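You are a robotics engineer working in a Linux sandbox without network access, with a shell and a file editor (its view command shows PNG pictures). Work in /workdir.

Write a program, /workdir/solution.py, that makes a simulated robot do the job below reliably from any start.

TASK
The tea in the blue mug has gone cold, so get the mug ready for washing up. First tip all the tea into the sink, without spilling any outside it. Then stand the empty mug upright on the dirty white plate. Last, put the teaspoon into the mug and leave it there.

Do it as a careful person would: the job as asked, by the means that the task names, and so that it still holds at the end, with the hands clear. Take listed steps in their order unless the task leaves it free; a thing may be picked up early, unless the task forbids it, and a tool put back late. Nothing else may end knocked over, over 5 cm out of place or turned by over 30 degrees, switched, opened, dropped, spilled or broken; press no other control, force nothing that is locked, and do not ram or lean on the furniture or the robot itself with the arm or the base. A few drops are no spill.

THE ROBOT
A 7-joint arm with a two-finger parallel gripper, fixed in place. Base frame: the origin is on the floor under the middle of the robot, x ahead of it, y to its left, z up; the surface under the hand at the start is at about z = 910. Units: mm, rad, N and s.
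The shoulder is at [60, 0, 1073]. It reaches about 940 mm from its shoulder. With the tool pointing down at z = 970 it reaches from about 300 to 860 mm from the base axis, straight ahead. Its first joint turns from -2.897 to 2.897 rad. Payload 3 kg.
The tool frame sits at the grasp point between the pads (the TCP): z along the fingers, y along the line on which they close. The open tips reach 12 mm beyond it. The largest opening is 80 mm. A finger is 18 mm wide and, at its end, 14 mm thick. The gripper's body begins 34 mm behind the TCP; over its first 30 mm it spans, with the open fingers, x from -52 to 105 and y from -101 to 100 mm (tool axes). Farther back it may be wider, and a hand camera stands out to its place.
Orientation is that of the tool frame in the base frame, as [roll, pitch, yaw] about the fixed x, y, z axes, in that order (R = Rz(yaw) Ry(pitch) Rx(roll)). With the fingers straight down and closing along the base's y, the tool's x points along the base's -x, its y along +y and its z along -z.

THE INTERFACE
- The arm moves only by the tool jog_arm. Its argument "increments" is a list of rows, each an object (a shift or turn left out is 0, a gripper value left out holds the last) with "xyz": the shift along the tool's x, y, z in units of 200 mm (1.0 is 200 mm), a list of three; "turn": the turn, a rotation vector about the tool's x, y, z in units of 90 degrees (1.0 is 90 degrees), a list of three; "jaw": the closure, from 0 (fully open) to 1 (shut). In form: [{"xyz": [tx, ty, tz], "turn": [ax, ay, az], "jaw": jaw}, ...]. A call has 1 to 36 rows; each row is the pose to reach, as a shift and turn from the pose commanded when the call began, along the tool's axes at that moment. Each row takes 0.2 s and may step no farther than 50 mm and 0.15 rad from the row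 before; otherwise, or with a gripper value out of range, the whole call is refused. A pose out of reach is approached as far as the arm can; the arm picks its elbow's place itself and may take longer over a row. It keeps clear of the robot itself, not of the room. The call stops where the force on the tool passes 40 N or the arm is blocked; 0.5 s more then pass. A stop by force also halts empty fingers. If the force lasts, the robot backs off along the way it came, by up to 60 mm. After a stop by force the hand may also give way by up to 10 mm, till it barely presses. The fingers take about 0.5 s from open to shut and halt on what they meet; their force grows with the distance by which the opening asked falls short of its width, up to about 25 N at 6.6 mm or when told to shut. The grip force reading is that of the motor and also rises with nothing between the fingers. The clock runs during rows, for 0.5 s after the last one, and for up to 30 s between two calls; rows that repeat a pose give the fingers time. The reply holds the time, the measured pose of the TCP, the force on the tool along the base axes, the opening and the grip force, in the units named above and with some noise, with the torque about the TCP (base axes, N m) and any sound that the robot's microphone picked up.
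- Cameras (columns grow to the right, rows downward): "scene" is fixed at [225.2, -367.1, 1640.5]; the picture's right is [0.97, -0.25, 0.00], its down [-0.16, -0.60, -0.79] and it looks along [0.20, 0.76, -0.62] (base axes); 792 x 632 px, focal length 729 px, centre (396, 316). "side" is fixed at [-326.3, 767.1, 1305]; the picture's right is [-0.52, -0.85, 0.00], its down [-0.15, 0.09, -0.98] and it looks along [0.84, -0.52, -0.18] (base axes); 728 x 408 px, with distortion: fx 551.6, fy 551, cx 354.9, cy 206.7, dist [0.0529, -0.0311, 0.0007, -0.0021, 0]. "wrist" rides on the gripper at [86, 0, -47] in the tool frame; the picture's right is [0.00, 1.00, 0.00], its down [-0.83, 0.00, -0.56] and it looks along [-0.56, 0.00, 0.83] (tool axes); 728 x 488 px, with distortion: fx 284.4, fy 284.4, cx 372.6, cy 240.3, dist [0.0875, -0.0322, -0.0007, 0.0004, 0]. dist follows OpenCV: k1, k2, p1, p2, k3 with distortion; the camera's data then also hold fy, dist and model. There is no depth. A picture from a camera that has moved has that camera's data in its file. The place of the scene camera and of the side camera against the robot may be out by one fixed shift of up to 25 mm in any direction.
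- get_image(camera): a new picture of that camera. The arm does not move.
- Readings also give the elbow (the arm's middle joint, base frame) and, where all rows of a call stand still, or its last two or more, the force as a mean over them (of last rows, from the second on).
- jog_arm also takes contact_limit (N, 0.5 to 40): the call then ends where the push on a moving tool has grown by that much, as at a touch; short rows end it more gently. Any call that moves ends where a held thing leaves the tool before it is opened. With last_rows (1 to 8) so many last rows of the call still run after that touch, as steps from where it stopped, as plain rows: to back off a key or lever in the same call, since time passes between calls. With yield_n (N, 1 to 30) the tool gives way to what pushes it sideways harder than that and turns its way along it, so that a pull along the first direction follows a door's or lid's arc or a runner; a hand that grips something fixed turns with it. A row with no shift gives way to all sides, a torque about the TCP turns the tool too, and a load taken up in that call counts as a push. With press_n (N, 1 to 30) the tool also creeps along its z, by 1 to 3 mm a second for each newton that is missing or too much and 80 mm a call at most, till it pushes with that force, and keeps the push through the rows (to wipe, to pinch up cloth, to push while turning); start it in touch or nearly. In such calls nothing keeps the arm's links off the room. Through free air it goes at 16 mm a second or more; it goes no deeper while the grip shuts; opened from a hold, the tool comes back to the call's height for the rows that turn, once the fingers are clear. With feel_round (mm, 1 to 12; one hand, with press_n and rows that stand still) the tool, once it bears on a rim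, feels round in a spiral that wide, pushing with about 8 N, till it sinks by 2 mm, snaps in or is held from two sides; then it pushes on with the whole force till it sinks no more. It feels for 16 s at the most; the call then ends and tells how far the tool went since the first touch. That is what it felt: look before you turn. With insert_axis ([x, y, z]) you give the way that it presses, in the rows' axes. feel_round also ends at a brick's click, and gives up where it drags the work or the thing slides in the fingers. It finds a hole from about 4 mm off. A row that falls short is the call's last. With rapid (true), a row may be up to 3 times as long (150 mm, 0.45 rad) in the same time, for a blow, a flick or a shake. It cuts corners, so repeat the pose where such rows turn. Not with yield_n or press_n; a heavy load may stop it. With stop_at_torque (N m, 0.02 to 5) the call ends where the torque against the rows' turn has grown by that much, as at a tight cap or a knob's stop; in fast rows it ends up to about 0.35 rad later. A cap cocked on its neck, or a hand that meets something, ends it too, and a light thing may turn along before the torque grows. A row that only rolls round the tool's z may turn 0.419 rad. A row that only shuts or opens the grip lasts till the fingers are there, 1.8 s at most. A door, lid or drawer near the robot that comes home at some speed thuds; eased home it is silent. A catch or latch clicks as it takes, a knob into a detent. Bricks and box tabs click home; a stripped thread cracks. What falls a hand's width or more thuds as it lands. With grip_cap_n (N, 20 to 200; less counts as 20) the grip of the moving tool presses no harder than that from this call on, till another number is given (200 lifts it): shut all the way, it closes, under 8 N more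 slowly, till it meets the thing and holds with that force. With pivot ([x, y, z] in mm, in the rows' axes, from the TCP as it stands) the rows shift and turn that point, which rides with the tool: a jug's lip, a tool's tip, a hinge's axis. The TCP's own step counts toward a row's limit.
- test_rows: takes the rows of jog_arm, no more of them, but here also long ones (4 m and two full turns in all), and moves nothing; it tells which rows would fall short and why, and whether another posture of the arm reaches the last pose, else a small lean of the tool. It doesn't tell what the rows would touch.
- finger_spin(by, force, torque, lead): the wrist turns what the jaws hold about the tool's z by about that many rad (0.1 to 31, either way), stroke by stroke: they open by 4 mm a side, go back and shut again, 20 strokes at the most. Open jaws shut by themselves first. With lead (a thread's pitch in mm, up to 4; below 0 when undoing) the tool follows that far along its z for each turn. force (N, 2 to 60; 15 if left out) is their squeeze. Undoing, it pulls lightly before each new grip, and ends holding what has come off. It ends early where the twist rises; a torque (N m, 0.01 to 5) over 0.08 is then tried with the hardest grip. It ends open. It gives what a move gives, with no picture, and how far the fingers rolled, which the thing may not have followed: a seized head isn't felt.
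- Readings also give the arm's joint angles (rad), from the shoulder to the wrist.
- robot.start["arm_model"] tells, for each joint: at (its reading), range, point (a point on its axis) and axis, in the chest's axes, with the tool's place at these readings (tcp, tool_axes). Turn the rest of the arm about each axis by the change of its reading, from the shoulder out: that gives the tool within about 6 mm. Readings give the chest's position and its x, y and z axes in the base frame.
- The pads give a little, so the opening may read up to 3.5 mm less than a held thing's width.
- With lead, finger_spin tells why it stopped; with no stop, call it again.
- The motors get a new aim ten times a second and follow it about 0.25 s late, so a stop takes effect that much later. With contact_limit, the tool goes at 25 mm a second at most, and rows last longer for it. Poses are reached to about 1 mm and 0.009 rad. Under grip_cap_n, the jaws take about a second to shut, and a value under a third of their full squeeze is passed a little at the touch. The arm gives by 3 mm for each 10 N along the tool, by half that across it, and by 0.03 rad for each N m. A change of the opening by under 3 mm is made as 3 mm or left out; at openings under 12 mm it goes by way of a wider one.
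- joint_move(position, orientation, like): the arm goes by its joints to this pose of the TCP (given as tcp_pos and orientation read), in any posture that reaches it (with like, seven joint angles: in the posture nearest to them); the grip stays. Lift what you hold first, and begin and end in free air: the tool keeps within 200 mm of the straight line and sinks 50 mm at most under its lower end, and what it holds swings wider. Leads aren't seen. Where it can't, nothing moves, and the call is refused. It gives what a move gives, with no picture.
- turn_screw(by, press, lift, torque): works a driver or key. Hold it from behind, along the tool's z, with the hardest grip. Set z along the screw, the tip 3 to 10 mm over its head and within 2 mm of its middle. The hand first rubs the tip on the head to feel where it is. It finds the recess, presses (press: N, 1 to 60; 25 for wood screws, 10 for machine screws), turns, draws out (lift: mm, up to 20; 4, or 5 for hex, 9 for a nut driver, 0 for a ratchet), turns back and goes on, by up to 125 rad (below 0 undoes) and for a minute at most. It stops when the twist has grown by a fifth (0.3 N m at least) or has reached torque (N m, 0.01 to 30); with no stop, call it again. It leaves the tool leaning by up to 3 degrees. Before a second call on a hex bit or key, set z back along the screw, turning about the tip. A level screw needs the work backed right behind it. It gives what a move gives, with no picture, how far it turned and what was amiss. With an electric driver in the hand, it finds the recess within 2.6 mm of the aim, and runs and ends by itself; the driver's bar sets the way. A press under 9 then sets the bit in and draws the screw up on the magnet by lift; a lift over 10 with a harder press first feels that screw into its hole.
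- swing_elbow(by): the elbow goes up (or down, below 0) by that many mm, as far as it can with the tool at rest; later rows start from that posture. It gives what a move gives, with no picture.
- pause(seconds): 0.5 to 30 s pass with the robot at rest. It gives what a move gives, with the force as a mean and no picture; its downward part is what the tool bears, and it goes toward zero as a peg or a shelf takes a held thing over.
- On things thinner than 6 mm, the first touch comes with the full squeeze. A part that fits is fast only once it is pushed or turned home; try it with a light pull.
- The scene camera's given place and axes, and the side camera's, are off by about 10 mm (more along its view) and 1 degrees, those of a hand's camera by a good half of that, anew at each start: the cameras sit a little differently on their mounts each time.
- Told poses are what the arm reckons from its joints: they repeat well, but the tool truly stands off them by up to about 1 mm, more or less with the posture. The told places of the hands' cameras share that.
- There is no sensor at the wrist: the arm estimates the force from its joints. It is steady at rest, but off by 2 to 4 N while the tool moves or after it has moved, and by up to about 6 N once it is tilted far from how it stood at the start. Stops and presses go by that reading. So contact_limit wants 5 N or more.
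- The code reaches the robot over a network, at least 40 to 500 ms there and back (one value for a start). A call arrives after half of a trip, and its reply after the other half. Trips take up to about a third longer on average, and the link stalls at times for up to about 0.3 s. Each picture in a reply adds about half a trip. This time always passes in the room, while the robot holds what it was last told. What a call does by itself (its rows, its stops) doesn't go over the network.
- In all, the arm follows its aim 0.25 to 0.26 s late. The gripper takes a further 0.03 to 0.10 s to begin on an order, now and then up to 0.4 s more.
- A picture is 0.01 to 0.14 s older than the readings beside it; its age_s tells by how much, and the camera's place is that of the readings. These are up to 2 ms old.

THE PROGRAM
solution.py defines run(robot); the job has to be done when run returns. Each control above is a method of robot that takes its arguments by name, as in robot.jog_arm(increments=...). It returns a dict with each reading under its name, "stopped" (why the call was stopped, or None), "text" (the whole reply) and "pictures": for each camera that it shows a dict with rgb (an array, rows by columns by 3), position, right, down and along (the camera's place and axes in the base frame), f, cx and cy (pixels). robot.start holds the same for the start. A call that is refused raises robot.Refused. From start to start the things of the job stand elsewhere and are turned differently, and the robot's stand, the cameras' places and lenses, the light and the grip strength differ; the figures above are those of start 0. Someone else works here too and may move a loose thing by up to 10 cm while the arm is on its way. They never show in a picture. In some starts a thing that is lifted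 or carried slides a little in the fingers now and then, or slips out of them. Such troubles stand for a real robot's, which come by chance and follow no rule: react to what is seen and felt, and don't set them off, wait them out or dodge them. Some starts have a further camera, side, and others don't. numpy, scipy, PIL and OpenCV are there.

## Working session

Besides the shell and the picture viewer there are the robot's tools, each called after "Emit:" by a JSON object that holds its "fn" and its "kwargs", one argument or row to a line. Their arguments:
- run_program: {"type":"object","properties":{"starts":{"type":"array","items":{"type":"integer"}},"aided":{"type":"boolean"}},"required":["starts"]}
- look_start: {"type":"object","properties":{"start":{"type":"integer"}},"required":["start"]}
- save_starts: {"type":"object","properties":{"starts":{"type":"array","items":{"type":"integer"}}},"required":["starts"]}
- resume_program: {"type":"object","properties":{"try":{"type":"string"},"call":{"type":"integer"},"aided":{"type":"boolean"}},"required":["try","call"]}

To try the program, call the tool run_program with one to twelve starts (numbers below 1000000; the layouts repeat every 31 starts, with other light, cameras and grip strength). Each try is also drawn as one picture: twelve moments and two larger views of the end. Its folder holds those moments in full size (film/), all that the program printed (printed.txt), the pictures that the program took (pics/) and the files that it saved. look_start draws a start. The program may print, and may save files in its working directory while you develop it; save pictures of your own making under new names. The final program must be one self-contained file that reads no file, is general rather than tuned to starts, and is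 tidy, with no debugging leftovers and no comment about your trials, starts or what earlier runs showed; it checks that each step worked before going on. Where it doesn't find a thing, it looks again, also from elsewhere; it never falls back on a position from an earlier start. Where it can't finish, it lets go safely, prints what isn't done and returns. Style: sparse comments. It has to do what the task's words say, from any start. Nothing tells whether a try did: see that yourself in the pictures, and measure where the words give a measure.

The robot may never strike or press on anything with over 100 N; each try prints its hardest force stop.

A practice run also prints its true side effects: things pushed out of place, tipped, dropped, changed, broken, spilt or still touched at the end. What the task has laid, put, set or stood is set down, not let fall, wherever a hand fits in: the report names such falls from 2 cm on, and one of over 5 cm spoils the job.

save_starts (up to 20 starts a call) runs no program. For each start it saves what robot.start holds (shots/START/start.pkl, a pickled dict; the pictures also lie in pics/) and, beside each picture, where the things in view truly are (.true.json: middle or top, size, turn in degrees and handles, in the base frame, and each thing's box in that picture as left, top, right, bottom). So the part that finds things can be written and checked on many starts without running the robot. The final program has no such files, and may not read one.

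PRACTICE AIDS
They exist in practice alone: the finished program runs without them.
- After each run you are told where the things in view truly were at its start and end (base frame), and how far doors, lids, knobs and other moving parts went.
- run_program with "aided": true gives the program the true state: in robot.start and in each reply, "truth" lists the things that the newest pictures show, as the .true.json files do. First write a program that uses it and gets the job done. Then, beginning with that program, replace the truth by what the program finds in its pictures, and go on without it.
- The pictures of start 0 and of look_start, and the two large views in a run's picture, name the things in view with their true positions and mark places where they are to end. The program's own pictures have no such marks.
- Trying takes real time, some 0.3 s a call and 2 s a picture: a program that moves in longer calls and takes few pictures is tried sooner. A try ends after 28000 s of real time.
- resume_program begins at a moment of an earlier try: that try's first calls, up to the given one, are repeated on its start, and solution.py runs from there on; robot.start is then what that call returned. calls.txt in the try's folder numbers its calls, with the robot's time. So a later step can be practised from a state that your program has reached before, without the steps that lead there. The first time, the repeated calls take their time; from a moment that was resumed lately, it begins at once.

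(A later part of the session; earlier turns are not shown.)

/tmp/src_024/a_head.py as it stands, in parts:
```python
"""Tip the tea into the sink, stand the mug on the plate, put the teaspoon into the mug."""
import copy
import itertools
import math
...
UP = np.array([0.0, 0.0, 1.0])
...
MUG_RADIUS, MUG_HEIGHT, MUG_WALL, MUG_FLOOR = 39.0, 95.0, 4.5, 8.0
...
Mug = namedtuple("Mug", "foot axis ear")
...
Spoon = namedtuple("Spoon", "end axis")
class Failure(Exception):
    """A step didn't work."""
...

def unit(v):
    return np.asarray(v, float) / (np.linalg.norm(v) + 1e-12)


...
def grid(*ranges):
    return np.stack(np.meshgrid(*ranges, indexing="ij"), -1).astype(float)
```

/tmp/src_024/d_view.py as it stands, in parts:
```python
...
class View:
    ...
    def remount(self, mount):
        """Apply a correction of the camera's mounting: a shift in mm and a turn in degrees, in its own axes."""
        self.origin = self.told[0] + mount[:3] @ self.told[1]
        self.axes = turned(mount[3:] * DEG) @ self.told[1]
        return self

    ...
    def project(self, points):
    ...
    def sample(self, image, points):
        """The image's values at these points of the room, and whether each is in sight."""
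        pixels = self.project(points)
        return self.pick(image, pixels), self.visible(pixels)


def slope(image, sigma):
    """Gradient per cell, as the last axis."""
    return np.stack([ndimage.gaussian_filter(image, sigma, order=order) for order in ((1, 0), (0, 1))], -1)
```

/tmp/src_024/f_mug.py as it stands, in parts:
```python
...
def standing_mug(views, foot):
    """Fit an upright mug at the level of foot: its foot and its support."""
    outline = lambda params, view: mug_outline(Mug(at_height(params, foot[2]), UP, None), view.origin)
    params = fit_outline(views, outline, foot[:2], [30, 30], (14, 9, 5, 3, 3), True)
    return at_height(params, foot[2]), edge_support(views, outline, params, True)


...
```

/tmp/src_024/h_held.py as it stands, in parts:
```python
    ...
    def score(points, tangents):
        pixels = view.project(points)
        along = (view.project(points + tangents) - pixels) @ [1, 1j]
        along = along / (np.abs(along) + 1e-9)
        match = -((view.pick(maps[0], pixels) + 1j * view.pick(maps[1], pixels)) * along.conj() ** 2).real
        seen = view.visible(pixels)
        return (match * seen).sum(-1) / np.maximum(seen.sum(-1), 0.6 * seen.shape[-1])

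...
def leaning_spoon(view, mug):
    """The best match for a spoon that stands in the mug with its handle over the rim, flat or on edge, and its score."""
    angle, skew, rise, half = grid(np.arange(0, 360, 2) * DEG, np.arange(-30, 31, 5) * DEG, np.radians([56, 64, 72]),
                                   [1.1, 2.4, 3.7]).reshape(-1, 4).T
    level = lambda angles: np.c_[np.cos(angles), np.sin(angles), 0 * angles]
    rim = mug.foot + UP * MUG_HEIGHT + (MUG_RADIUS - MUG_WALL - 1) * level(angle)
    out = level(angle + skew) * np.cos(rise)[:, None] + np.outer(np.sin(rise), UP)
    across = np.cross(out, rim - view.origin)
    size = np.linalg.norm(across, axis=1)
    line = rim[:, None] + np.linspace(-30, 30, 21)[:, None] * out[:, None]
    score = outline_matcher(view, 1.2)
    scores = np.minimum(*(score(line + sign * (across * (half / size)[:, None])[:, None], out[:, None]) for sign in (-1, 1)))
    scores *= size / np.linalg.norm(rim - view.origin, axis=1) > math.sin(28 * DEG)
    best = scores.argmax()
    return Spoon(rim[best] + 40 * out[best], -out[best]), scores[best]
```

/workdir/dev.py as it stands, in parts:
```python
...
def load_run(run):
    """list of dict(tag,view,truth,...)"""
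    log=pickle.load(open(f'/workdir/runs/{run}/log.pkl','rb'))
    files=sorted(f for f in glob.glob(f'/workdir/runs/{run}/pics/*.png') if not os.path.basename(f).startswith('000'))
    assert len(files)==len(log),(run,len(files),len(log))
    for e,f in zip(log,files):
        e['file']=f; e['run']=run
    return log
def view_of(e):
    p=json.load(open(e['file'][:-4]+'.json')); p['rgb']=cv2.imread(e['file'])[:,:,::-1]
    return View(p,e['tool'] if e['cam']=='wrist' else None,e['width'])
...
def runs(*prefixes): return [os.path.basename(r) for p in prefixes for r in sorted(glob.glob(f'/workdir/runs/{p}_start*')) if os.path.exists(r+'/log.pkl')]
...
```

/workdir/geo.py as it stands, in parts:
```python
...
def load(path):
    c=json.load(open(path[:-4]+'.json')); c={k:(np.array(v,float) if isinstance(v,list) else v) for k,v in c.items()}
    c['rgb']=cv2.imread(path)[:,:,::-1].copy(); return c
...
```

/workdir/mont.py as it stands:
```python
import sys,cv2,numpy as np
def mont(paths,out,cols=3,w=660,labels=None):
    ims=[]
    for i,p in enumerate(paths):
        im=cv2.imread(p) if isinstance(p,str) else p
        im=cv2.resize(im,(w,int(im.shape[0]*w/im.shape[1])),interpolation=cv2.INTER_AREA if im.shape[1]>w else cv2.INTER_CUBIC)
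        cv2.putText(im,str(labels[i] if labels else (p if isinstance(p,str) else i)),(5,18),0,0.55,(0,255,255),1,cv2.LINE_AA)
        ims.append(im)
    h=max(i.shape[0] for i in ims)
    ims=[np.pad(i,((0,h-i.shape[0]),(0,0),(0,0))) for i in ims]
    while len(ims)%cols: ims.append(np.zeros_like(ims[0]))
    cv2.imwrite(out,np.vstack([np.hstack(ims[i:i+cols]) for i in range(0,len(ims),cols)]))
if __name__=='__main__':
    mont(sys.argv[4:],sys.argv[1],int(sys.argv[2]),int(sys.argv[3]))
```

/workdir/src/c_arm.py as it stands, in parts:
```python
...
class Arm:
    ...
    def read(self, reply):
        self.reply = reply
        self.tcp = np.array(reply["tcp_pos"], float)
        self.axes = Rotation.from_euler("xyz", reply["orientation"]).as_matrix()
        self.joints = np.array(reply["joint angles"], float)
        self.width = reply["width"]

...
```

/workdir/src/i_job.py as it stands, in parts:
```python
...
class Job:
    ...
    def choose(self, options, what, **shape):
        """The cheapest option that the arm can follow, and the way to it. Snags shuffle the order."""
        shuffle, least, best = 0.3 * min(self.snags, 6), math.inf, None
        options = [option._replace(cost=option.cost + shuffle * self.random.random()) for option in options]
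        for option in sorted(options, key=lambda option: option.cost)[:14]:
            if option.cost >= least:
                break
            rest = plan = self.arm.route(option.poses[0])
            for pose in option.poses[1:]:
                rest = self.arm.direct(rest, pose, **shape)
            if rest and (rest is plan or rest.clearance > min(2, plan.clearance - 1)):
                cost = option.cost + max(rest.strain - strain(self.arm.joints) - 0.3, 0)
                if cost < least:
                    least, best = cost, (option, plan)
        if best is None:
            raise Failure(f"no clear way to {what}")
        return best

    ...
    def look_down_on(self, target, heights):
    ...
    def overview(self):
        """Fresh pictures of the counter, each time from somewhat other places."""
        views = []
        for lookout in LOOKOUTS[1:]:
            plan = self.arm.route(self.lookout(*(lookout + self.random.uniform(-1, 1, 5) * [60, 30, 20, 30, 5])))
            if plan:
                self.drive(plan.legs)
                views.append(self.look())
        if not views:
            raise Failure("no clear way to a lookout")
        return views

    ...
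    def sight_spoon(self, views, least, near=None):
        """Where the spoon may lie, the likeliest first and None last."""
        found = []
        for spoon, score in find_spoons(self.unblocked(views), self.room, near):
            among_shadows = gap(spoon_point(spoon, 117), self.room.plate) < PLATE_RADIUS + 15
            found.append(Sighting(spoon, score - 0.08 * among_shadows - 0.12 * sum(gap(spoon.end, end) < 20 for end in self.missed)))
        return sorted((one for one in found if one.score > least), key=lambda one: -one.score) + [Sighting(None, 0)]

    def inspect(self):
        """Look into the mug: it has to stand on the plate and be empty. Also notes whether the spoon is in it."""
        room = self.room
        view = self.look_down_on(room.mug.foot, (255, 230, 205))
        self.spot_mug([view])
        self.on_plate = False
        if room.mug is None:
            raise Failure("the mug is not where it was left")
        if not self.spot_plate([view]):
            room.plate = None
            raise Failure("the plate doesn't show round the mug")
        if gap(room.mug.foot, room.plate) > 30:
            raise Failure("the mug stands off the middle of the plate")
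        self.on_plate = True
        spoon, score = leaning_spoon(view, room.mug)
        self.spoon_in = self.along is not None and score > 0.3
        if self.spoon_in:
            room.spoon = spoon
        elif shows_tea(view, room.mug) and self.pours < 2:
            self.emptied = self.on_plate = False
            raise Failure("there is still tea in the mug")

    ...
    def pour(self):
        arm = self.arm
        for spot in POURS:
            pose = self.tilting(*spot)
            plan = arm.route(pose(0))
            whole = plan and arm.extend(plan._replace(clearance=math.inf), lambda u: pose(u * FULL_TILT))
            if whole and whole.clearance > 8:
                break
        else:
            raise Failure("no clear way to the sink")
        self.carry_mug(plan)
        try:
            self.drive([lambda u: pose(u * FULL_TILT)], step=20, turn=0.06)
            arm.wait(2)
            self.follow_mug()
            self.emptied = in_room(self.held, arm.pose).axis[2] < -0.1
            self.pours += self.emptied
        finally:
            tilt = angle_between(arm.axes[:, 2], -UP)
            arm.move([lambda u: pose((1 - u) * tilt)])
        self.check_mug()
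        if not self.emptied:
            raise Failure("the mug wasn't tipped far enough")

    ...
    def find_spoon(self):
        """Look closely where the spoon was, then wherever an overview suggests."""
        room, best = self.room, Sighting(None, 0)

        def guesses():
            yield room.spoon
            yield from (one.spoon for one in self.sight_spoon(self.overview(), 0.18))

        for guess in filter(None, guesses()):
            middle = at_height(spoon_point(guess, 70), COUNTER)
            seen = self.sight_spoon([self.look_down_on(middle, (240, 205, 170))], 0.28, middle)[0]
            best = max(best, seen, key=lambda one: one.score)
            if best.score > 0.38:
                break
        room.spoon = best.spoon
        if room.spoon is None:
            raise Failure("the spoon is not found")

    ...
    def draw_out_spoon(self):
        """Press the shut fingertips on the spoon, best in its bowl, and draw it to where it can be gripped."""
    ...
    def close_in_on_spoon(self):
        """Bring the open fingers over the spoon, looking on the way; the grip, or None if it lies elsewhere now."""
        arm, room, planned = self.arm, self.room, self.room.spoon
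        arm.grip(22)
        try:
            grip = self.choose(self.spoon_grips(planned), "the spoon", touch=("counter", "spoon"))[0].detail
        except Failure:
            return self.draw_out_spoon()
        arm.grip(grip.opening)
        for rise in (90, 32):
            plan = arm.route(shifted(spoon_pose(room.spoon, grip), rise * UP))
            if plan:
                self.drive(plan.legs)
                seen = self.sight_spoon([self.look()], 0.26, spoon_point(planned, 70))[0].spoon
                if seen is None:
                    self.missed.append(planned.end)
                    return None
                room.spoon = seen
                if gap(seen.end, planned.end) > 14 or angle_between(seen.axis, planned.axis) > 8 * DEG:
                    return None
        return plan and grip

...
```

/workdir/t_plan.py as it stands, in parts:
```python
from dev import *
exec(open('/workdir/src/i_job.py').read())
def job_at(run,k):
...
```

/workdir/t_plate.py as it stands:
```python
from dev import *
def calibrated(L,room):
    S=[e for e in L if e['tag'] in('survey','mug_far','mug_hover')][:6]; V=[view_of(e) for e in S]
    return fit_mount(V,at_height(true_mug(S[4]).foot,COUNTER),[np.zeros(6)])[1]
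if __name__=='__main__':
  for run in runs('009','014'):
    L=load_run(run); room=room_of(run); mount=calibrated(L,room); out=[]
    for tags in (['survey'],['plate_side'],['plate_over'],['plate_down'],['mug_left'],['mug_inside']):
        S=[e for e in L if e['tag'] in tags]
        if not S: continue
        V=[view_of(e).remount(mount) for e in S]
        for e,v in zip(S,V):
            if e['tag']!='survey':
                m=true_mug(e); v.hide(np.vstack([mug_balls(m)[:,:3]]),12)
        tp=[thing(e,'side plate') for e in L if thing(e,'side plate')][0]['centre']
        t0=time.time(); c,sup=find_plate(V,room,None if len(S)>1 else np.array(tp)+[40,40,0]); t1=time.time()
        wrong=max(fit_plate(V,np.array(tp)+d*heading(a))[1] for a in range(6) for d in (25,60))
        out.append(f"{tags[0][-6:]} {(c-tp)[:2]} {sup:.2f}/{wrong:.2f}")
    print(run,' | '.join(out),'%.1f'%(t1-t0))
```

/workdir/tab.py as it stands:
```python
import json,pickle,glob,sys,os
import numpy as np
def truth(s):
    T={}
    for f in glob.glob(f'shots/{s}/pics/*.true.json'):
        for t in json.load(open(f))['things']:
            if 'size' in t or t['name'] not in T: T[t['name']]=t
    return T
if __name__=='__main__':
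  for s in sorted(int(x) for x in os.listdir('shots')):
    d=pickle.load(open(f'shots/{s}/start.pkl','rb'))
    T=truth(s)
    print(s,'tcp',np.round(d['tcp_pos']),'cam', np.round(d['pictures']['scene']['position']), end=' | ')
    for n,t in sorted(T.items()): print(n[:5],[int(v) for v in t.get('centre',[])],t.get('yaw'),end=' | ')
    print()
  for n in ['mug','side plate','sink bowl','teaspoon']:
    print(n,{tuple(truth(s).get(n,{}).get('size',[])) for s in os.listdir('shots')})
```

View /workdir/v/pic.png

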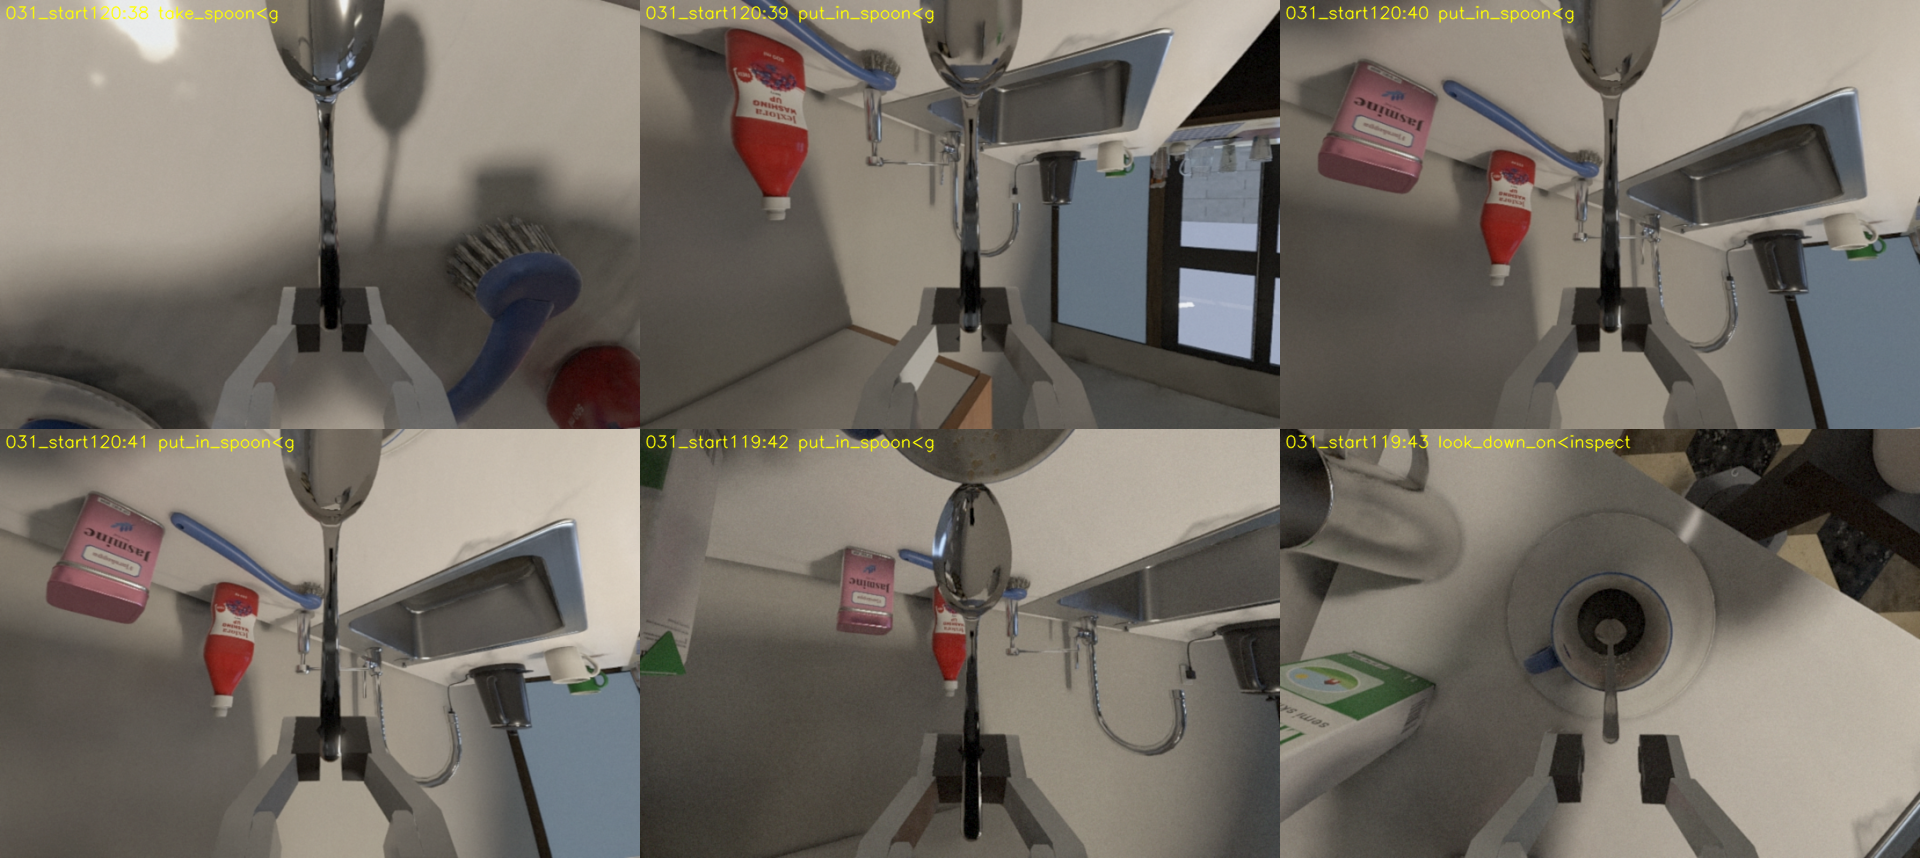

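```bash
cd /workdir && cat t_lean.py | head -30; cat > t_lean2.py <<'E'
from dev import *
# gather inspect pictures with labels
data=[]
for run in runs('016','017','018','019','020','021','023','024','031'):
    try: L=load_run(run)
    except AssertionError: continue
    idx=[i for i,e in enumerate(L) if e['tag'].endswith('<inspect')]
    done='Not done' not in open(f'runs/{run}/printed.txt').read()
    for i in idx:
        e=L[i]
        if not e['room'][2]: continue
        v=view_of(e).remount(e['mount']); foot,sup=standing_mug([v],e['room'][2][0])
        if sup<0.5: continue
        label=(i==len(L)-1 and done)
        if not label and not any(x['tag'].startswith(('close_in','take_spoon')) for x in L[i:]): continue
        data.append(dict(e={k:e[k] for k in ('file','tool','width','cam','mount','run')},k=i+1,foot=foot,ear=e['room'][2][2],label=label))
pickle.dump(data,open('leanset.pkl','wb')); print(len(data),sum(d['label'] for d in data))
E
python t_lean2.py; cat > t_lean3.py <<'E'
from dev import *
if len(sys.argv)>1: exec(open(sys.argv[1]).read())
data=pickle.load(open('leanset.pkl','rb')); res=[]
for d in data:
    v=view_of(d['e']).remount(d['e']['mount']); sp,sc=leaning_spoon(v,Mug(d['foot'],UP,d['ear'])); res.append((sc,d,sp,v.project(np.array([sp.end,sp.end+70*sp.axis])),v.project(d['foot']+UP*95)))
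neg=sorted([r for r in res if not r[1]['label']],key=lambda r:-r[0]); pos=sorted([r for r in res if r[1]['label']],key=lambda r:r[0])
print('empty',[round(float(r[0]),2) for r in neg[:10]]); print('in',[round(float(r[0]),2) for r in pos[:10]])
ims=[];lab=[]
for sc,d,sp,px,c in neg[:6]+pos[:6]:
    im=cv2.imread(d['e']['file']); im=(255*(im/255)**0.7).astype(np.uint8)
    for p in px: cv2.circle(im,tuple(p.round().astype(int)),3,(0,255,0),1)
    im=cv2.getRectSubPix(im,(300,300),tuple(map(float,c))); ims.append(im); lab.append(f"{d['e']['run']}:{d['k']} {sc:.2f}")
mont(ims,'v/pic.png',6,300,lab)
E
python t_lean3.py
```

```text
from dev import *
from t_plate import calibrated
for r in runs('009','014','016','017','02?','03?'):
    L=load_run(r); out=[]; mount=None
    for i,e in enumerate(L):
        if e['tag'] in('mug_inside','final') or e['tag'].endswith('<inspect') and len(out)<4:
            if 'mount' not in e and mount is None: mount=calibrated(L,room_of(r))
            v=view_of(e).remount(e.get('mount',mount)); m=true_mug(e)
            if m is None: continue
            foot,_=standing_mug([v],m.foot); t=thing(e,'teaspoon'); t0=time.time()
            out.append(f"{'IN' if t and t['centre'][2]>960 else '--'} {leaning_spoon(v,m._replace(foot=foot))[1]:.2f}")
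    print(r,out,'%.1f'%(time.time()-t0))
122 52
empty [0.28, 0.2, 0.18, 0.17, 0.17, 0.17, 0.16, 0.15, 0.15, 0.14]
in [0.31, 0.32, 0.35, 0.38, 0.39, 0.41, 0.41, 0.42, 0.43, 0.44]
```

View /workdir/v/pic.png

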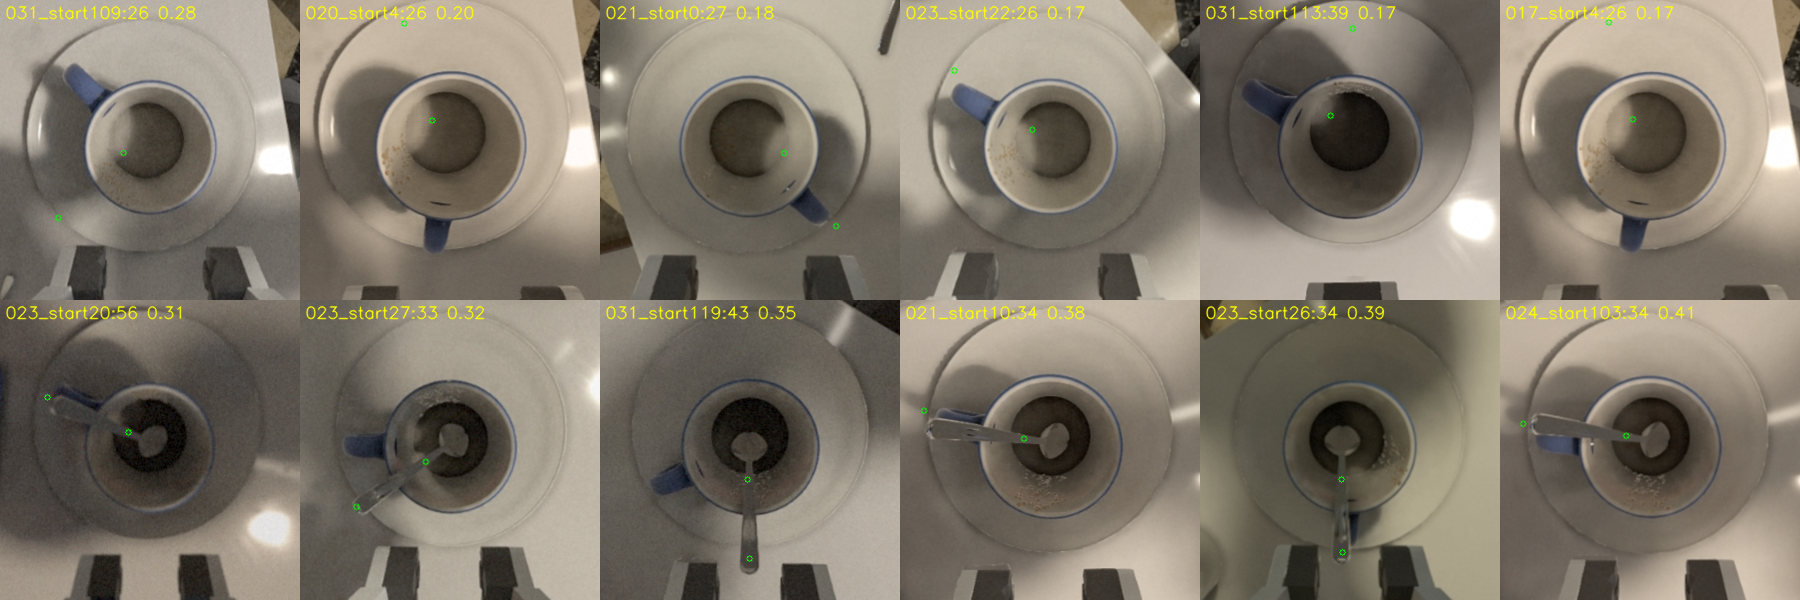

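```bash
cd /workdir && cat > /tmp/t2.py <<'E'
import sys; sys.path.insert(0,'/workdir')
from dev import *
data=pickle.load(open('leanset.pkl','rb')); F=[]
for d in data:
    v=view_of(d['e']).remount(d['e']['mount']); mug=Mug(d['foot'],UP,d['ear']); sc=leaning_spoon(v,mug)[1]
    spots=grid(np.arange(-26,26.1,0.5),np.arange(-26,26.1,0.5),[MUG_FLOOR]).reshape(-1,3); spots=spots[np.linalg.norm(spots[:,:2],axis=1)<25]
    f=[sc]
    for sg in (0.8,1.3):
        g=np.linalg.norm(slope(v.light,sg),axis=-1).astype(np.float32); val=v.sample(g,mug.foot+spots)[0]
        f+= [np.percentile(val,90), np.percentile(val,90)-2*np.percentile(val,40)]
    F.append(f+[d['label']])
F=np.array(F); np.set_printoptions(precision=3)
for k in range(5): print(k,np.sort(F[F[:,-1]==0,k])[::-1][:6],np.sort(F[F[:,-1]==1,k])[:6])
for w in (3,5,8):
  for k in (2,4):
    s=F[:,0]+w*np.clip(F[:,k],0,0.06); print(w,k,np.sort(s[F[:,-1]==0])[::-1][:6],np.sort(s[F[:,-1]==1])[:6])
E
python /tmp/t2.py
```

```text
0 [0.278 0.201 0.184 0.175 0.173 0.171] [0.306 0.32  0.35  0.375 0.387 0.409]
1 [0.092 0.084 0.071 0.07  0.067 0.066] [0.124 0.124 0.131 0.132 0.134 0.136]
2 [0.031 0.028 0.027 0.025 0.023 0.022] [0.055 0.07  0.07  0.07  0.076 0.078]
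3 [0.073 0.065 0.065 0.061 0.061 0.059] [0.101 0.112 0.113 0.113 0.114 0.118]
4 [0.035 0.031 0.03  0.028 0.027 0.027] [0.045 0.057 0.057 0.06  0.061 0.063]
3 2 [0.327 0.26  0.24  0.239 0.234 0.228] [0.486 0.5   0.53  0.555 0.567 0.589]
3 4 [0.351 0.274 0.253 0.252 0.25  0.238] [0.486 0.5   0.53  0.555 0.567 0.589]
5 2 [0.36  0.303 0.299 0.276 0.276 0.263] [0.606 0.62  0.65  0.675 0.687 0.709]
5 4 [0.399 0.323 0.323 0.303 0.299 0.28 ] [0.606 0.62  0.65  0.675 0.683 0.687]
8 2 [0.409 0.397 0.358 0.338 0.331 0.327] [0.786 0.8   0.83  0.855 0.867 0.889]
8 4 [0.472 0.43  0.396 0.382 0.368 0.357] [0.786 0.8   0.818 0.83  0.855 0.867]
```

```bash
cd /workdir && python - <<'E'
def rep(a,b):
    global s
    assert s.count(a)==1,a
    s=s.replace(a,b)
p='src/h_held.py'; s=open(p).read()
rep('''    """The best match for a spoon that stands in the mug with its handle over the rim, flat or on edge, and its score."""
''','''    """The likeliest spoon in the mug, and its score: half for a handle over the rim, half for a bowl on the floor."""
''')
rep('''    return Spoon(rim[best] + 40 * out[best], -out[best]), scores[best]
''','''    floor = mug.foot + UP * MUG_FLOOR + np.vstack([radius * level(np.arange(0, 2 * math.pi, 0.5 / radius)) for radius in range(1, 25)])
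    sharpness = view.sample(np.linalg.norm(slope(view.light, 0.8), axis=-1), floor)[0]
    bowl = np.clip((np.percentile(sharpness, 90) - 2 * np.percentile(sharpness, 40)) / 0.12, 0, 0.5)
    return Spoon(rim[best] + 40 * out[best], -out[best]), min(scores[best], 0.5) + bowl
''')
open(p,'w').write(s)
p='src/i_job.py'; s=open(p).read()
rep("self.along is not None and score > 0.3","self.along is not None and score > 0.6")
rep('''            seen = self.sight_spoon([self.look_down_on(middle, (240, 205, 170))], 0.28, middle)[0]
            best = max(best, seen, key=lambda one: one.score)
''','''            with contextlib.suppress(NoWay):
                seen = self.sight_spoon([self.look_down_on(middle, (240, 205, 170))], 0.28, middle)[0]
                best = max(best, seen, key=lambda one: one.score)
''')
s=s.replace('raise Failure(f"no clear way to {what}")','raise NoWay(what)').replace('raise Failure("no clear way to a lookout")','raise NoWay("a lookout")').replace('raise Failure("no clear way to the sink")','raise NoWay("the sink")')
rep('''        except Failure:
            return self.draw_out_spoon()''','''        except NoWay:
            return self.draw_out_spoon()''')
open(p,'w').write(s)
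p='src/a_head.py'; s=open(p).read()
rep('import copy\n','import contextlib\nimport copy\n')
rep('''def unit(v):''','''class NoWay(Failure):
    def __init__(self, goal):
        super().__init__(f"no clear way to {goal}")


def unit(v):''')
open(p,'w').write(s)
E
python t_lean3.py; ./build.sh
```

```text
empty [0.41, 0.41, 0.38, 0.35, 0.34, 0.34, 0.33, 0.32, 0.3, 0.28]
in [0.81, 0.82, 0.85, 0.88, 0.89, 0.91, 0.91, 0.92, 0.93, 0.93]
```

Emit:
{"fn": "run_program", "kwargs": {
  "starts": [122,123,124,125,126,127,128,129,130,131,132,133]
}}

```text
start 122: the program ran to its end; ended at 176 s after 83 calls; force stops 1, the hardest at 40 N; side effects: none; picture: runs/032_start122/film.png
truly, at the start (base frame, mm): mug middle [312.0, 359.0, 958.0], turned 50.0 degrees; sink bowl middle [257.0, 708.0, 752.0], turned -45.0 degrees; side plate middle [636.0, 284.0, 920.0], turned 45.0 degrees; teaspoon middle [413.0, 296.0, 917.0], turned 40.0 degrees
truly, at the end (base frame, mm): mug middle [635.0, 301.0, 964.0], turned 90.0 degrees; sink bowl middle [257.0, 708.0, 752.0], turned -45.0 degrees; side plate middle [636.0, 284.0, 920.0], turned 45.0 degrees; teaspoon middle [640.0, 299.0, 985.0], turned -106.0 degrees; lid middle [832.0, 139.0, 1111.0], turned -40.0 degrees; long life milk carton middle [832.0, 139.0, 1011.0], turned -40.0 degrees; steel milk jug middle [668.0, 3.0, 965.0], turned -145.0 degrees; lid middle [832.0, 393.0, 1017.0], turned -45.0 degrees; tea tin middle [832.0, 393.0, 966.0], turned -45.0 degrees; dish brush middle [672.0, 460.0, 930.0], turned 135.0 degrees; washing-up liquid middle [740.0, 542.0, 1022.0], turned -35.0 degrees; soap pump middle [594.0, 630.0, 1037.0], slid to -0.0 (shut 0.0, open 13.0)
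truly, parts that move: tap spout turns from 0 (shut) to 60 (open) degrees: 0 at the start, 0 to 0 on the way, 0 at the end; soap pump slides from 0 (shut) to 13 (open) mm: -0 at the start, -0 to -0 on the way, -0 at the end; tap lever turns from 0 (shut) to 40 (open) degrees: 0 at the start, 0 to 0 on the way, 0 at the end; left service counter cupboard door turns from 0 (shut) to 94 (open) degrees: 0 at the start, 0 to 0 on the way, 0 at the end

start 123: the program ran to its end; ended at 215 s after 92 calls; force stops 0; side effects: none; picture: runs/032_start123/film.png
truly, at the start (base frame, mm): mug middle [449.0, 328.0, 957.0], turned 75.0 degrees; sink bowl middle [293.0, 673.0, 752.0], turned -45.0 degrees; side plate middle [583.0, 162.0, 920.0], turned 165.0 degrees; teaspoon middle [522.0, 467.0, 918.0], turned -41.0 degrees; lid middle [867.0, 103.0, 1111.0], turned -40.0 degrees; steel milk jug middle [757.0, 22.0, 965.0], turned -145.0 degrees; long life milk carton middle [867.0, 103.0, 1011.0], turned -40.0 degrees
truly, at the end (base frame, mm): mug middle [602.0, 168.0, 964.0], turned 15.0 degrees; sink bowl middle [293.0, 673.0, 752.0], turned -45.0 degrees; side plate middle [583.0, 162.0, 920.0], turned 165.0 degrees; teaspoon middle [587.0, 181.0, 985.0], turned -91.0 degrees; steel milk jug middle [757.0, 22.0, 965.0], turned -145.0 degrees; lid middle [867.0, 103.0, 1111.0], turned -40.0 degrees; long life milk carton middle [867.0, 103.0, 1011.0], turned -40.0 degrees; dish brush middle [707.0, 424.0, 930.0], turned 135.0 degrees; lid middle [867.0, 358.0, 1017.0], turned -45.0 degrees; tea tin middle [867.0, 358.0, 966.0], turned -45.0 degrees; washing-up liquid middle [775.0, 506.0, 1022.0], turned -35.0 degrees; soap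 pump middle [630.0, 595.0, 1037.0], slid to -0.0 (shut 0.0, open 13.0)
truly, parts that move: tap spout turns from 0 (shut) to 60 (open) degrees: 0 at the start, 0 to 0 on the way, 0 at the end; soap pump slides from 0 (shut) to 13 (open) mm: -0 at the start, -0 to -0 on the way, -0 at the end; tap lever turns from 0 (shut) to 40 (open) degrees: 0 at the start, 0 to 0 on the way, 0 at the end

start 124: the program ran to its end; ended at 247 s after 112 calls; force stops 0; side effects: none; picture: runs/032_start124/film.png
truly, at the start (base frame, mm): mug middle [370.0, 218.0, 957.0], turned 144.0 degrees; sink bowl middle [293.0, 673.0, 752.0], turned -45.0 degrees; side plate middle [564.0, 139.0, 920.0], turned 45.0 degrees; teaspoon middle [603.0, 324.0, 917.0], turned 110.0 degrees
truly, at the end (base frame, mm): mug middle [580.0, 139.0, 964.0], turned -14.0 degrees; sink bowl middle [293.0, 673.0, 752.0], turned -45.0 degrees; side plate middle [564.0, 139.0, 920.0], turned 45.0 degrees; teaspoon middle [576.0, 129.0, 985.0], turned 136.0 degrees; steel milk jug middle [677.0, -59.0, 965.0], turned -145.0 degrees; lid middle [867.0, 103.0, 1111.0], turned -40.0 degrees; long life milk carton middle [867.0, 103.0, 1011.0], turned -40.0 degrees
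truly, parts that move: tap spout turns from 0 (shut) to 60 (open) degrees: 0 at the start, 0 to 0 on the way, 0 at the end; soap pump slides from 0 (shut) to 13 (open) mm: -0 at the start, -0 to -0 on the way, -0 at the end; tap lever turns from 0 (shut) to 40 (open) degrees: 0 at the start, 0 to 0 on the way, 0 at the end
Setback: the mug slid in the fingers

start 125: the program ran to its end; ended at 210 s after 86 calls; force stops 0; side effects: none; picture: runs/032_start125/film.png
truly, at the start (base frame, mm): mug middle [325.0, 435.0, 957.0], turned 45.0 degrees; sink bowl middle [257.0, 779.0, 752.0], turned -45.0 degrees; side plate middle [477.0, 282.0, 920.0], turned -78.0 degrees; teaspoon middle [445.0, 537.0, 917.0], turned -164.0 degrees
truly, at the end (base frame, mm): mug middle [495.0, 283.0, 964.0], turned -4.0 degrees; sink bowl middle [257.0, 779.0, 752.0], turned -45.0 degrees; side plate middle [477.0, 282.0, 920.0], turned -78.0 degrees; teaspoon middle [493.0, 275.0, 985.0], turned 149.0 degrees; steel milk jug middle [636.0, 43.0, 965.0], turned -145.0 degrees; long life milk carton middle [832.0, 209.0, 1011.0], turned -40.0 degrees; dish brush middle [672.0, 530.0, 930.0], turned 135.0 degrees
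truly, parts that move: tap spout turns from 0 (shut) to 60 (open) degrees: 0 at the start, 0 to 0 on the way, 0 at the end; soap pump slides from 0 (shut) to 13 (open) mm: -0 at the start, -0 to -0 on the way, -0 at the end; tap lever turns from 0 (shut) to 40 (open) degrees: 0 at the start, 0 to 0 on the way, 0 at the end

start 126: the program ran to its end; ended at 266 s after 138 calls; force stops 0; side effects: none; picture: runs/032_start126/film.png
truly, at the start (base frame, mm): mug middle [407.0, 446.0, 957.0], turned 45.0 degrees; sink bowl middle [257.0, 708.0, 752.0], turned -45.0 degrees; side plate middle [523.0, 130.0, 920.0], turned 153.0 degrees; teaspoon middle [508.0, 382.0, 917.0], turned -128.0 degrees
truly, at the end (base frame, mm): mug middle [541.0, 131.0, 964.0], turned -4.0 degrees; sink bowl middle [257.0, 708.0, 752.0], turned -45.0 degrees; side plate middle [523.0, 130.0, 920.0], turned 153.0 degrees; teaspoon middle [525.0, 143.0, 982.0], turned -89.0 degrees; steel milk jug middle [718.0, 54.0, 965.0], turned -145.0 degrees; lid middle [832.0, 139.0, 1111.0], turned -40.0 degrees; long life milk carton middle [832.0, 139.0, 1011.0], turned -40.0 degrees
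truly, parts that move: tap spout turns from 0 (shut) to 60 (open) degrees: 0 at the start, 0 to 0 on the way, 0 at the end; soap pump slides from 0 (shut) to 13 (open) mm: -0 at the start, -0 to -0 on the way, -0 at the end; tap lever turns from 0 (shut) to 40 (open) degrees: 0 at the start, 0 to 0 on the way, 0 at the end
Setback: the mug slid in the fingers
Setback: the mug slid in the fingers
Setback: the spoon left the fingers

start 127: the program ran to its end; ended at 194 s after 85 calls; force stops 0; side effects: none; picture: runs/032_start127/film.png
truly, at the start (base frame, mm): mug middle [305.0, 301.0, 957.0], turned -127.0 degrees; sink bowl middle [222.0, 673.0, 752.0], turned -45.0 degrees; side plate middle [503.0, 129.0, 920.0], turned 43.0 degrees; teaspoon middle [385.0, 228.0, 917.0], turned -143.0 degrees; tap spout middle [332.0, 783.0, 1182.0], turned to 0.0 degrees (shut 0.0, open 60.0)
truly, at the end (base frame, mm): mug middle [520.0, 135.0, 964.0], turned 31.0 degrees; sink bowl middle [222.0, 673.0, 752.0], turned -45.0 degrees; side plate middle [503.0, 129.0, 920.0], turned 43.0 degrees; teaspoon middle [510.0, 146.0, 986.0], turned -105.0 degrees; steel milk jug middle [595.0, -69.0, 965.0], turned -145.0 degrees; lid middle [796.0, 103.0, 1111.0], turned -40.0 degrees; long life milk carton middle [796.0, 103.0, 1011.0], turned -40.0 degrees; dish brush middle [636.0, 424.0, 930.0], turned 135.0 degrees; lid middle [796.0, 358.0, 1017.0], turned -45.0 degrees
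truly, parts that move: tap spout turns from 0 (shut) to 60 (open) degrees: 0 at the start, 0 to 0 on the way, 0 at the end; soap pump slides from 0 (shut) to 13 (open) mm: -0 at the start, -0 to -0 on the way, -0 at the end; tap lever turns from 0 (shut) to 40 (open) degrees: 0 at the start, 0 to 0 on the way, 0 at the end; left service counter cupboard door turns from 0 (shut) to 94 (open) degrees: 0 at the start, 0 to 0 on the way, 0 at the end

start 128: the program ran to its end; ended at 209 s after 92 calls; force stops 0; side effects: none; picture: runs/032_start128/film.png
truly, at the start (base frame, mm): mug middle [408.0, 377.0, 957.0], turned 45.0 degrees; sink bowl middle [257.0, 637.0, 752.0], turned -45.0 degrees; side plate middle [477.0, 146.0, 920.0], turned 85.0 degrees; teaspoon middle [651.0, 228.0, 917.0], turned -35.0 degrees; soap pump middle [594.0, 559.0, 1037.0], slid to -0.0 (shut 0.0, open 13.0); tap spout middle [367.0, 747.0, 1182.0], turned to 0.0 degrees (shut 0.0, open 60.0)
truly, at the end (base frame, mm): mug middle [465.0, 160.0, 964.0], turned 125.0 degrees; sink bowl middle [257.0, 637.0, 752.0], turned -45.0 degrees; side plate middle [477.0, 146.0, 920.0], turned 85.0 degrees; teaspoon middle [478.0, 163.0, 985.0], turned -109.0 degrees; steel milk jug middle [720.0, -15.0, 965.0], turned -145.0 degrees; lid middle [832.0, 68.0, 1111.0], turned -40.0 degrees; dish brush middle [672.0, 389.0, 930.0], turned 135.0 degrees; long life milk carton middle [832.0, 68.0, 1011.0], turned -40.0 degrees
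truly, parts that move: soap pump slides from 0 (shut) to 13 (open) mm: -0 at the start, -0 to -0 on the way, -0 at the end; tap spout turns from 0 (shut) to 60 (open) degrees: 0 at the start, 0 to 0 on the way, 0 at the end; tap lever turns from 0 (shut) to 40 (open) degrees: 0 at the start, 0 to 0 on the way, 0 at the end

start 129: the program ran to its end; ended at 210 s after 102 calls; force stops 0; side effects: none; picture: runs/032_start129/film.png
truly, at the start (base frame, mm): mug middle [454.0, 354.0, 957.0], turned -60.0 degrees; sink bowl middle [257.0, 708.0, 752.0], turned -45.0 degrees; side plate middle [556.0, 170.0, 920.0], turned -132.0 degrees; teaspoon middle [651.0, 349.0, 917.0], turned -57.0 degrees
truly, at the end (base frame, mm): mug middle [570.0, 164.0, 964.0], turned -19.0 degrees; sink bowl middle [257.0, 708.0, 752.0], turned -45.0 degrees; side plate middle [556.0, 170.0, 920.0], turned -132.0 degrees; teaspoon middle [557.0, 188.0, 985.0], turned -107.0 degrees; lid middle [832.0, 139.0, 1111.0], turned -40.0 degrees; steel milk jug middle [714.0, 2.0, 965.0], turned -145.0 degrees; long life milk carton middle [832.0, 139.0, 1011.0], turned -40.0 degrees; lid middle [832.0, 393.0, 1017.0], turned -45.0 degrees; dish brush middle [672.0, 460.0, 930.0], turned 135.0 degrees; tea tin middle [832.0, 393.0, 966.0], turned -45.0 degrees
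truly, parts that move: tap spout turns from 0 (shut) to 60 (open) degrees: 0 at the start, 0 to 0 on the way, 0 at the end; soap pump slides from 0 (shut) to 13 (open) mm: -0 at the start, -0 to -0 on the way, -0 at the end; tap lever turns from 0 (shut) to 40 (open) degrees: 0 at the start, 0 to 0 on the way, 0 at the end

start 130: the program ran to its end; ended at 203 s after 90 calls; force stops 0; side effects: none; picture: runs/032_start130/film.png
truly, at the start (base frame, mm): mug middle [162.0, -417.0, 957.0], turned -128.0 degrees; sink bowl middle [708.0, -257.0, 752.0], turned -135.0 degrees; side plate middle [226.0, -618.0, 920.0], turned -119.0 degrees; teaspoon middle [430.0, -519.0, 917.0], turned 129.0 degrees
truly, at the end (base frame, mm): mug middle [234.0, -636.0, 964.0], turned -77.0 degrees; sink bowl middle [708.0, -257.0, 752.0], turned -135.0 degrees; side plate middle [226.0, -618.0, 920.0], turned -119.0 degrees; teaspoon middle [247.0, -629.0, 986.0], turned 148.0 degrees; lid middle [139.0, -832.0, 1111.0], turned -130.0 degrees; steel milk jug middle [0.0, -665.0, 965.0], turned 125.0 degrees; long life milk carton middle [139.0, -832.0, 1011.0], turned -130.0 degrees; lid middle [393.0, -832.0, 1017.0], turned -135.0 degrees; tea tin middle [393.0, -832.0, 966.0], turned -135.0 degrees; dish brush middle [460.0, -672.0, 930.0], turned 45.0 degrees; washing-up liquid middle [542.0, -740.0, 1022.0], turned -125.0 degrees
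truly, parts that move: tap spout turns from 0 (shut) to 60 (open) degrees: 0 at the start, 0 to 0 on the way, 0 at the end; soap pump slides from 0 (shut) to 13 (open) mm: -0 at the start, -0 to -0 on the way, -0 at the end; tap lever turns from 0 (shut) to 40 (open) degrees: 0 at the start, 0 to 0 on the way, 0 at the end

start 131: the program ran to its end; ended at 283 s after 143 calls; force stops 0; side effects: none; picture: runs/032_start131/film.png
truly, at the start (base frame, mm): mug middle [373.0, 228.0, 957.0], turned -22.0 degrees; sink bowl middle [257.0, 637.0, 752.0], turned -45.0 degrees; side plate middle [549.0, 66.0, 920.0], turned 90.0 degrees; teaspoon middle [580.0, 344.0, 917.0], turned 166.0 degrees
truly, at the end (base frame, mm): mug middle [565.0, 62.0, 964.0], turned -20.0 degrees; sink bowl middle [257.0, 637.0, 752.0], turned -45.0 degrees; side plate middle [549.0, 66.0, 920.0], turned 90.0 degrees; teaspoon middle [554.0, 87.0, 986.0], turned -105.0 degrees; lid middle [832.0, 68.0, 1111.0], turned -40.0 degrees; steel milk jug middle [735.0, -90.0, 965.0], turned -145.0 degrees; long life milk carton middle [832.0, 68.0, 1011.0], turned -40.0 degrees; lid middle [832.0, 322.0, 1017.0], turned -45.0 degrees; dish brush middle [672.0, 389.0, 930.0], turned 135.0 degrees
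truly, parts that move: tap spout turns from 0 (shut) to 60 (open) degrees: 0 at the start, 0 to 0 on the way, 0 at the end; soap pump slides from 0 (shut) to 13 (open) mm: -0 at the start, -0 to -0 on the way, -0 at the end; tap lever turns from 0 (shut) to 40 (open) degrees: 0 at the start, 0 to 0 on the way, 0 at the end; left service counter cupboard door turns from 0 (shut) to 94 (open) degrees: 0 at the start, 0 to 0 on the way, 0 at the end
Setback: the mug slid in the fingers
Setback: the spoon doesn't keep still in the fingers

start 132: the program ran to its end; ended at 385 s after 176 calls; force stops 0; side effects: none; picture: runs/032_start132/film.png
truly, at the start (base frame, mm): mug middle [403.0, 212.0, 957.0], turned 179.0 degrees; sink bowl middle [293.0, 673.0, 752.0], turned -45.0 degrees; side plate middle [633.0, 168.0, 920.0], turned 45.0 degrees; teaspoon middle [612.0, 429.0, 917.0], turned -54.0 degrees; lid middle [867.0, 103.0, 1111.0], turned -40.0 degrees; steel milk jug middle [747.0, -31.0, 965.0], turned -145.0 degrees; long life milk carton middle [867.0, 103.0, 1011.0], turned -40.0 degrees; dish brush middle [707.0, 424.0, 930.0], turned 135.0 degrees
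truly, at the end (base frame, mm): mug middle [651.0, 164.0, 964.0], turned -2.0 degrees; sink bowl middle [293.0, 673.0, 752.0], turned -45.0 degrees; side plate middle [633.0, 168.0, 920.0], turned 45.0 degrees; teaspoon middle [638.0, 177.0, 983.0], turned -100.0 degrees; lid middle [867.0, 103.0, 1111.0], turned -40.0 degrees; steel milk jug middle [747.0, -31.0, 965.0], turned -145.0 degrees; long life milk carton middle [867.0, 103.0, 1011.0], turned -40.0 degrees; lid middle [867.0, 358.0, 1017.0], turned -45.0 degrees; dish brush middle [707.0, 424.0, 930.0], turned 135.0 degrees; tea tin middle [867.0, 358.0, 966.0], turned -45.0 degrees; washing-up liquid middle [775.0, 506.0, 1022.0], turned -35.0 degrees
truly, parts that move: tap spout turns from 0 (shut) to 60 (open) degrees: 0 at the start, 0 to 0 on the way, 0 at the end; soap pump slides from 0 (shut) to 13 (open) mm: -0 at the start, -0 to -0 on the way, -0 at the end; tap lever turns from 0 (shut) to 40 (open) degrees: 0 at the start, 0 to 0 on the way, 0 at the end
Setback: the spoon left the fingers
Setback: stopped in row 1: the held thing left the tool; the commanded pose is now the measured one
Setback: the spoon left the fingers
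Setback: the spoon left the fingers

start 133: the program ran to its end; ended at 203 s after 85 calls; force stops 0; side effects: none; picture: runs/032_start133/film.png
truly, at the start (base frame, mm): mug middle [221.0, 300.0, 957.0], turned 10.0 degrees; sink bowl middle [186.0, 708.0, 752.0], turned -45.0 degrees; side plate middle [401.0, 180.0, 920.0], turned 150.0 degrees; teaspoon middle [575.0, 310.0, 917.0], turned -5.0 degrees; lid middle [761.0, 139.0, 1111.0], turned -40.0 degrees; steel milk jug middle [567.0, -27.0, 965.0], turned -145.0 degrees; long life milk carton middle [761.0, 139.0, 1011.0], turned -40.0 degrees
truly, at the end (base frame, mm): mug middle [388.0, 191.0, 964.0], turned 129.0 degrees; sink bowl middle [186.0, 708.0, 752.0], turned -45.0 degrees; side plate middle [401.0, 180.0, 920.0], turned 150.0 degrees; teaspoon middle [399.0, 195.0, 985.0], turned -89.0 degrees; steel milk jug middle [567.0, -27.0, 965.0], turned -145.0 degrees; lid middle [761.0, 139.0, 1111.0], turned -40.0 degrees; long life milk carton middle [761.0, 139.0, 1011.0], turned -40.0 degrees
truly, parts that move: tap spout turns from 0 (shut) to 60 (open) degrees: 0 at the start, 0 to 0 on the way, 0 at the end; soap pump slides from 0 (shut) to 13 (open) mm: -0 at the start, -0 to -0 on the way, -0 at the end; tap lever turns from 0 (shut) to 40 (open) degrees: 0 at the start, 0 to 0 on the way, 0 at the end
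```

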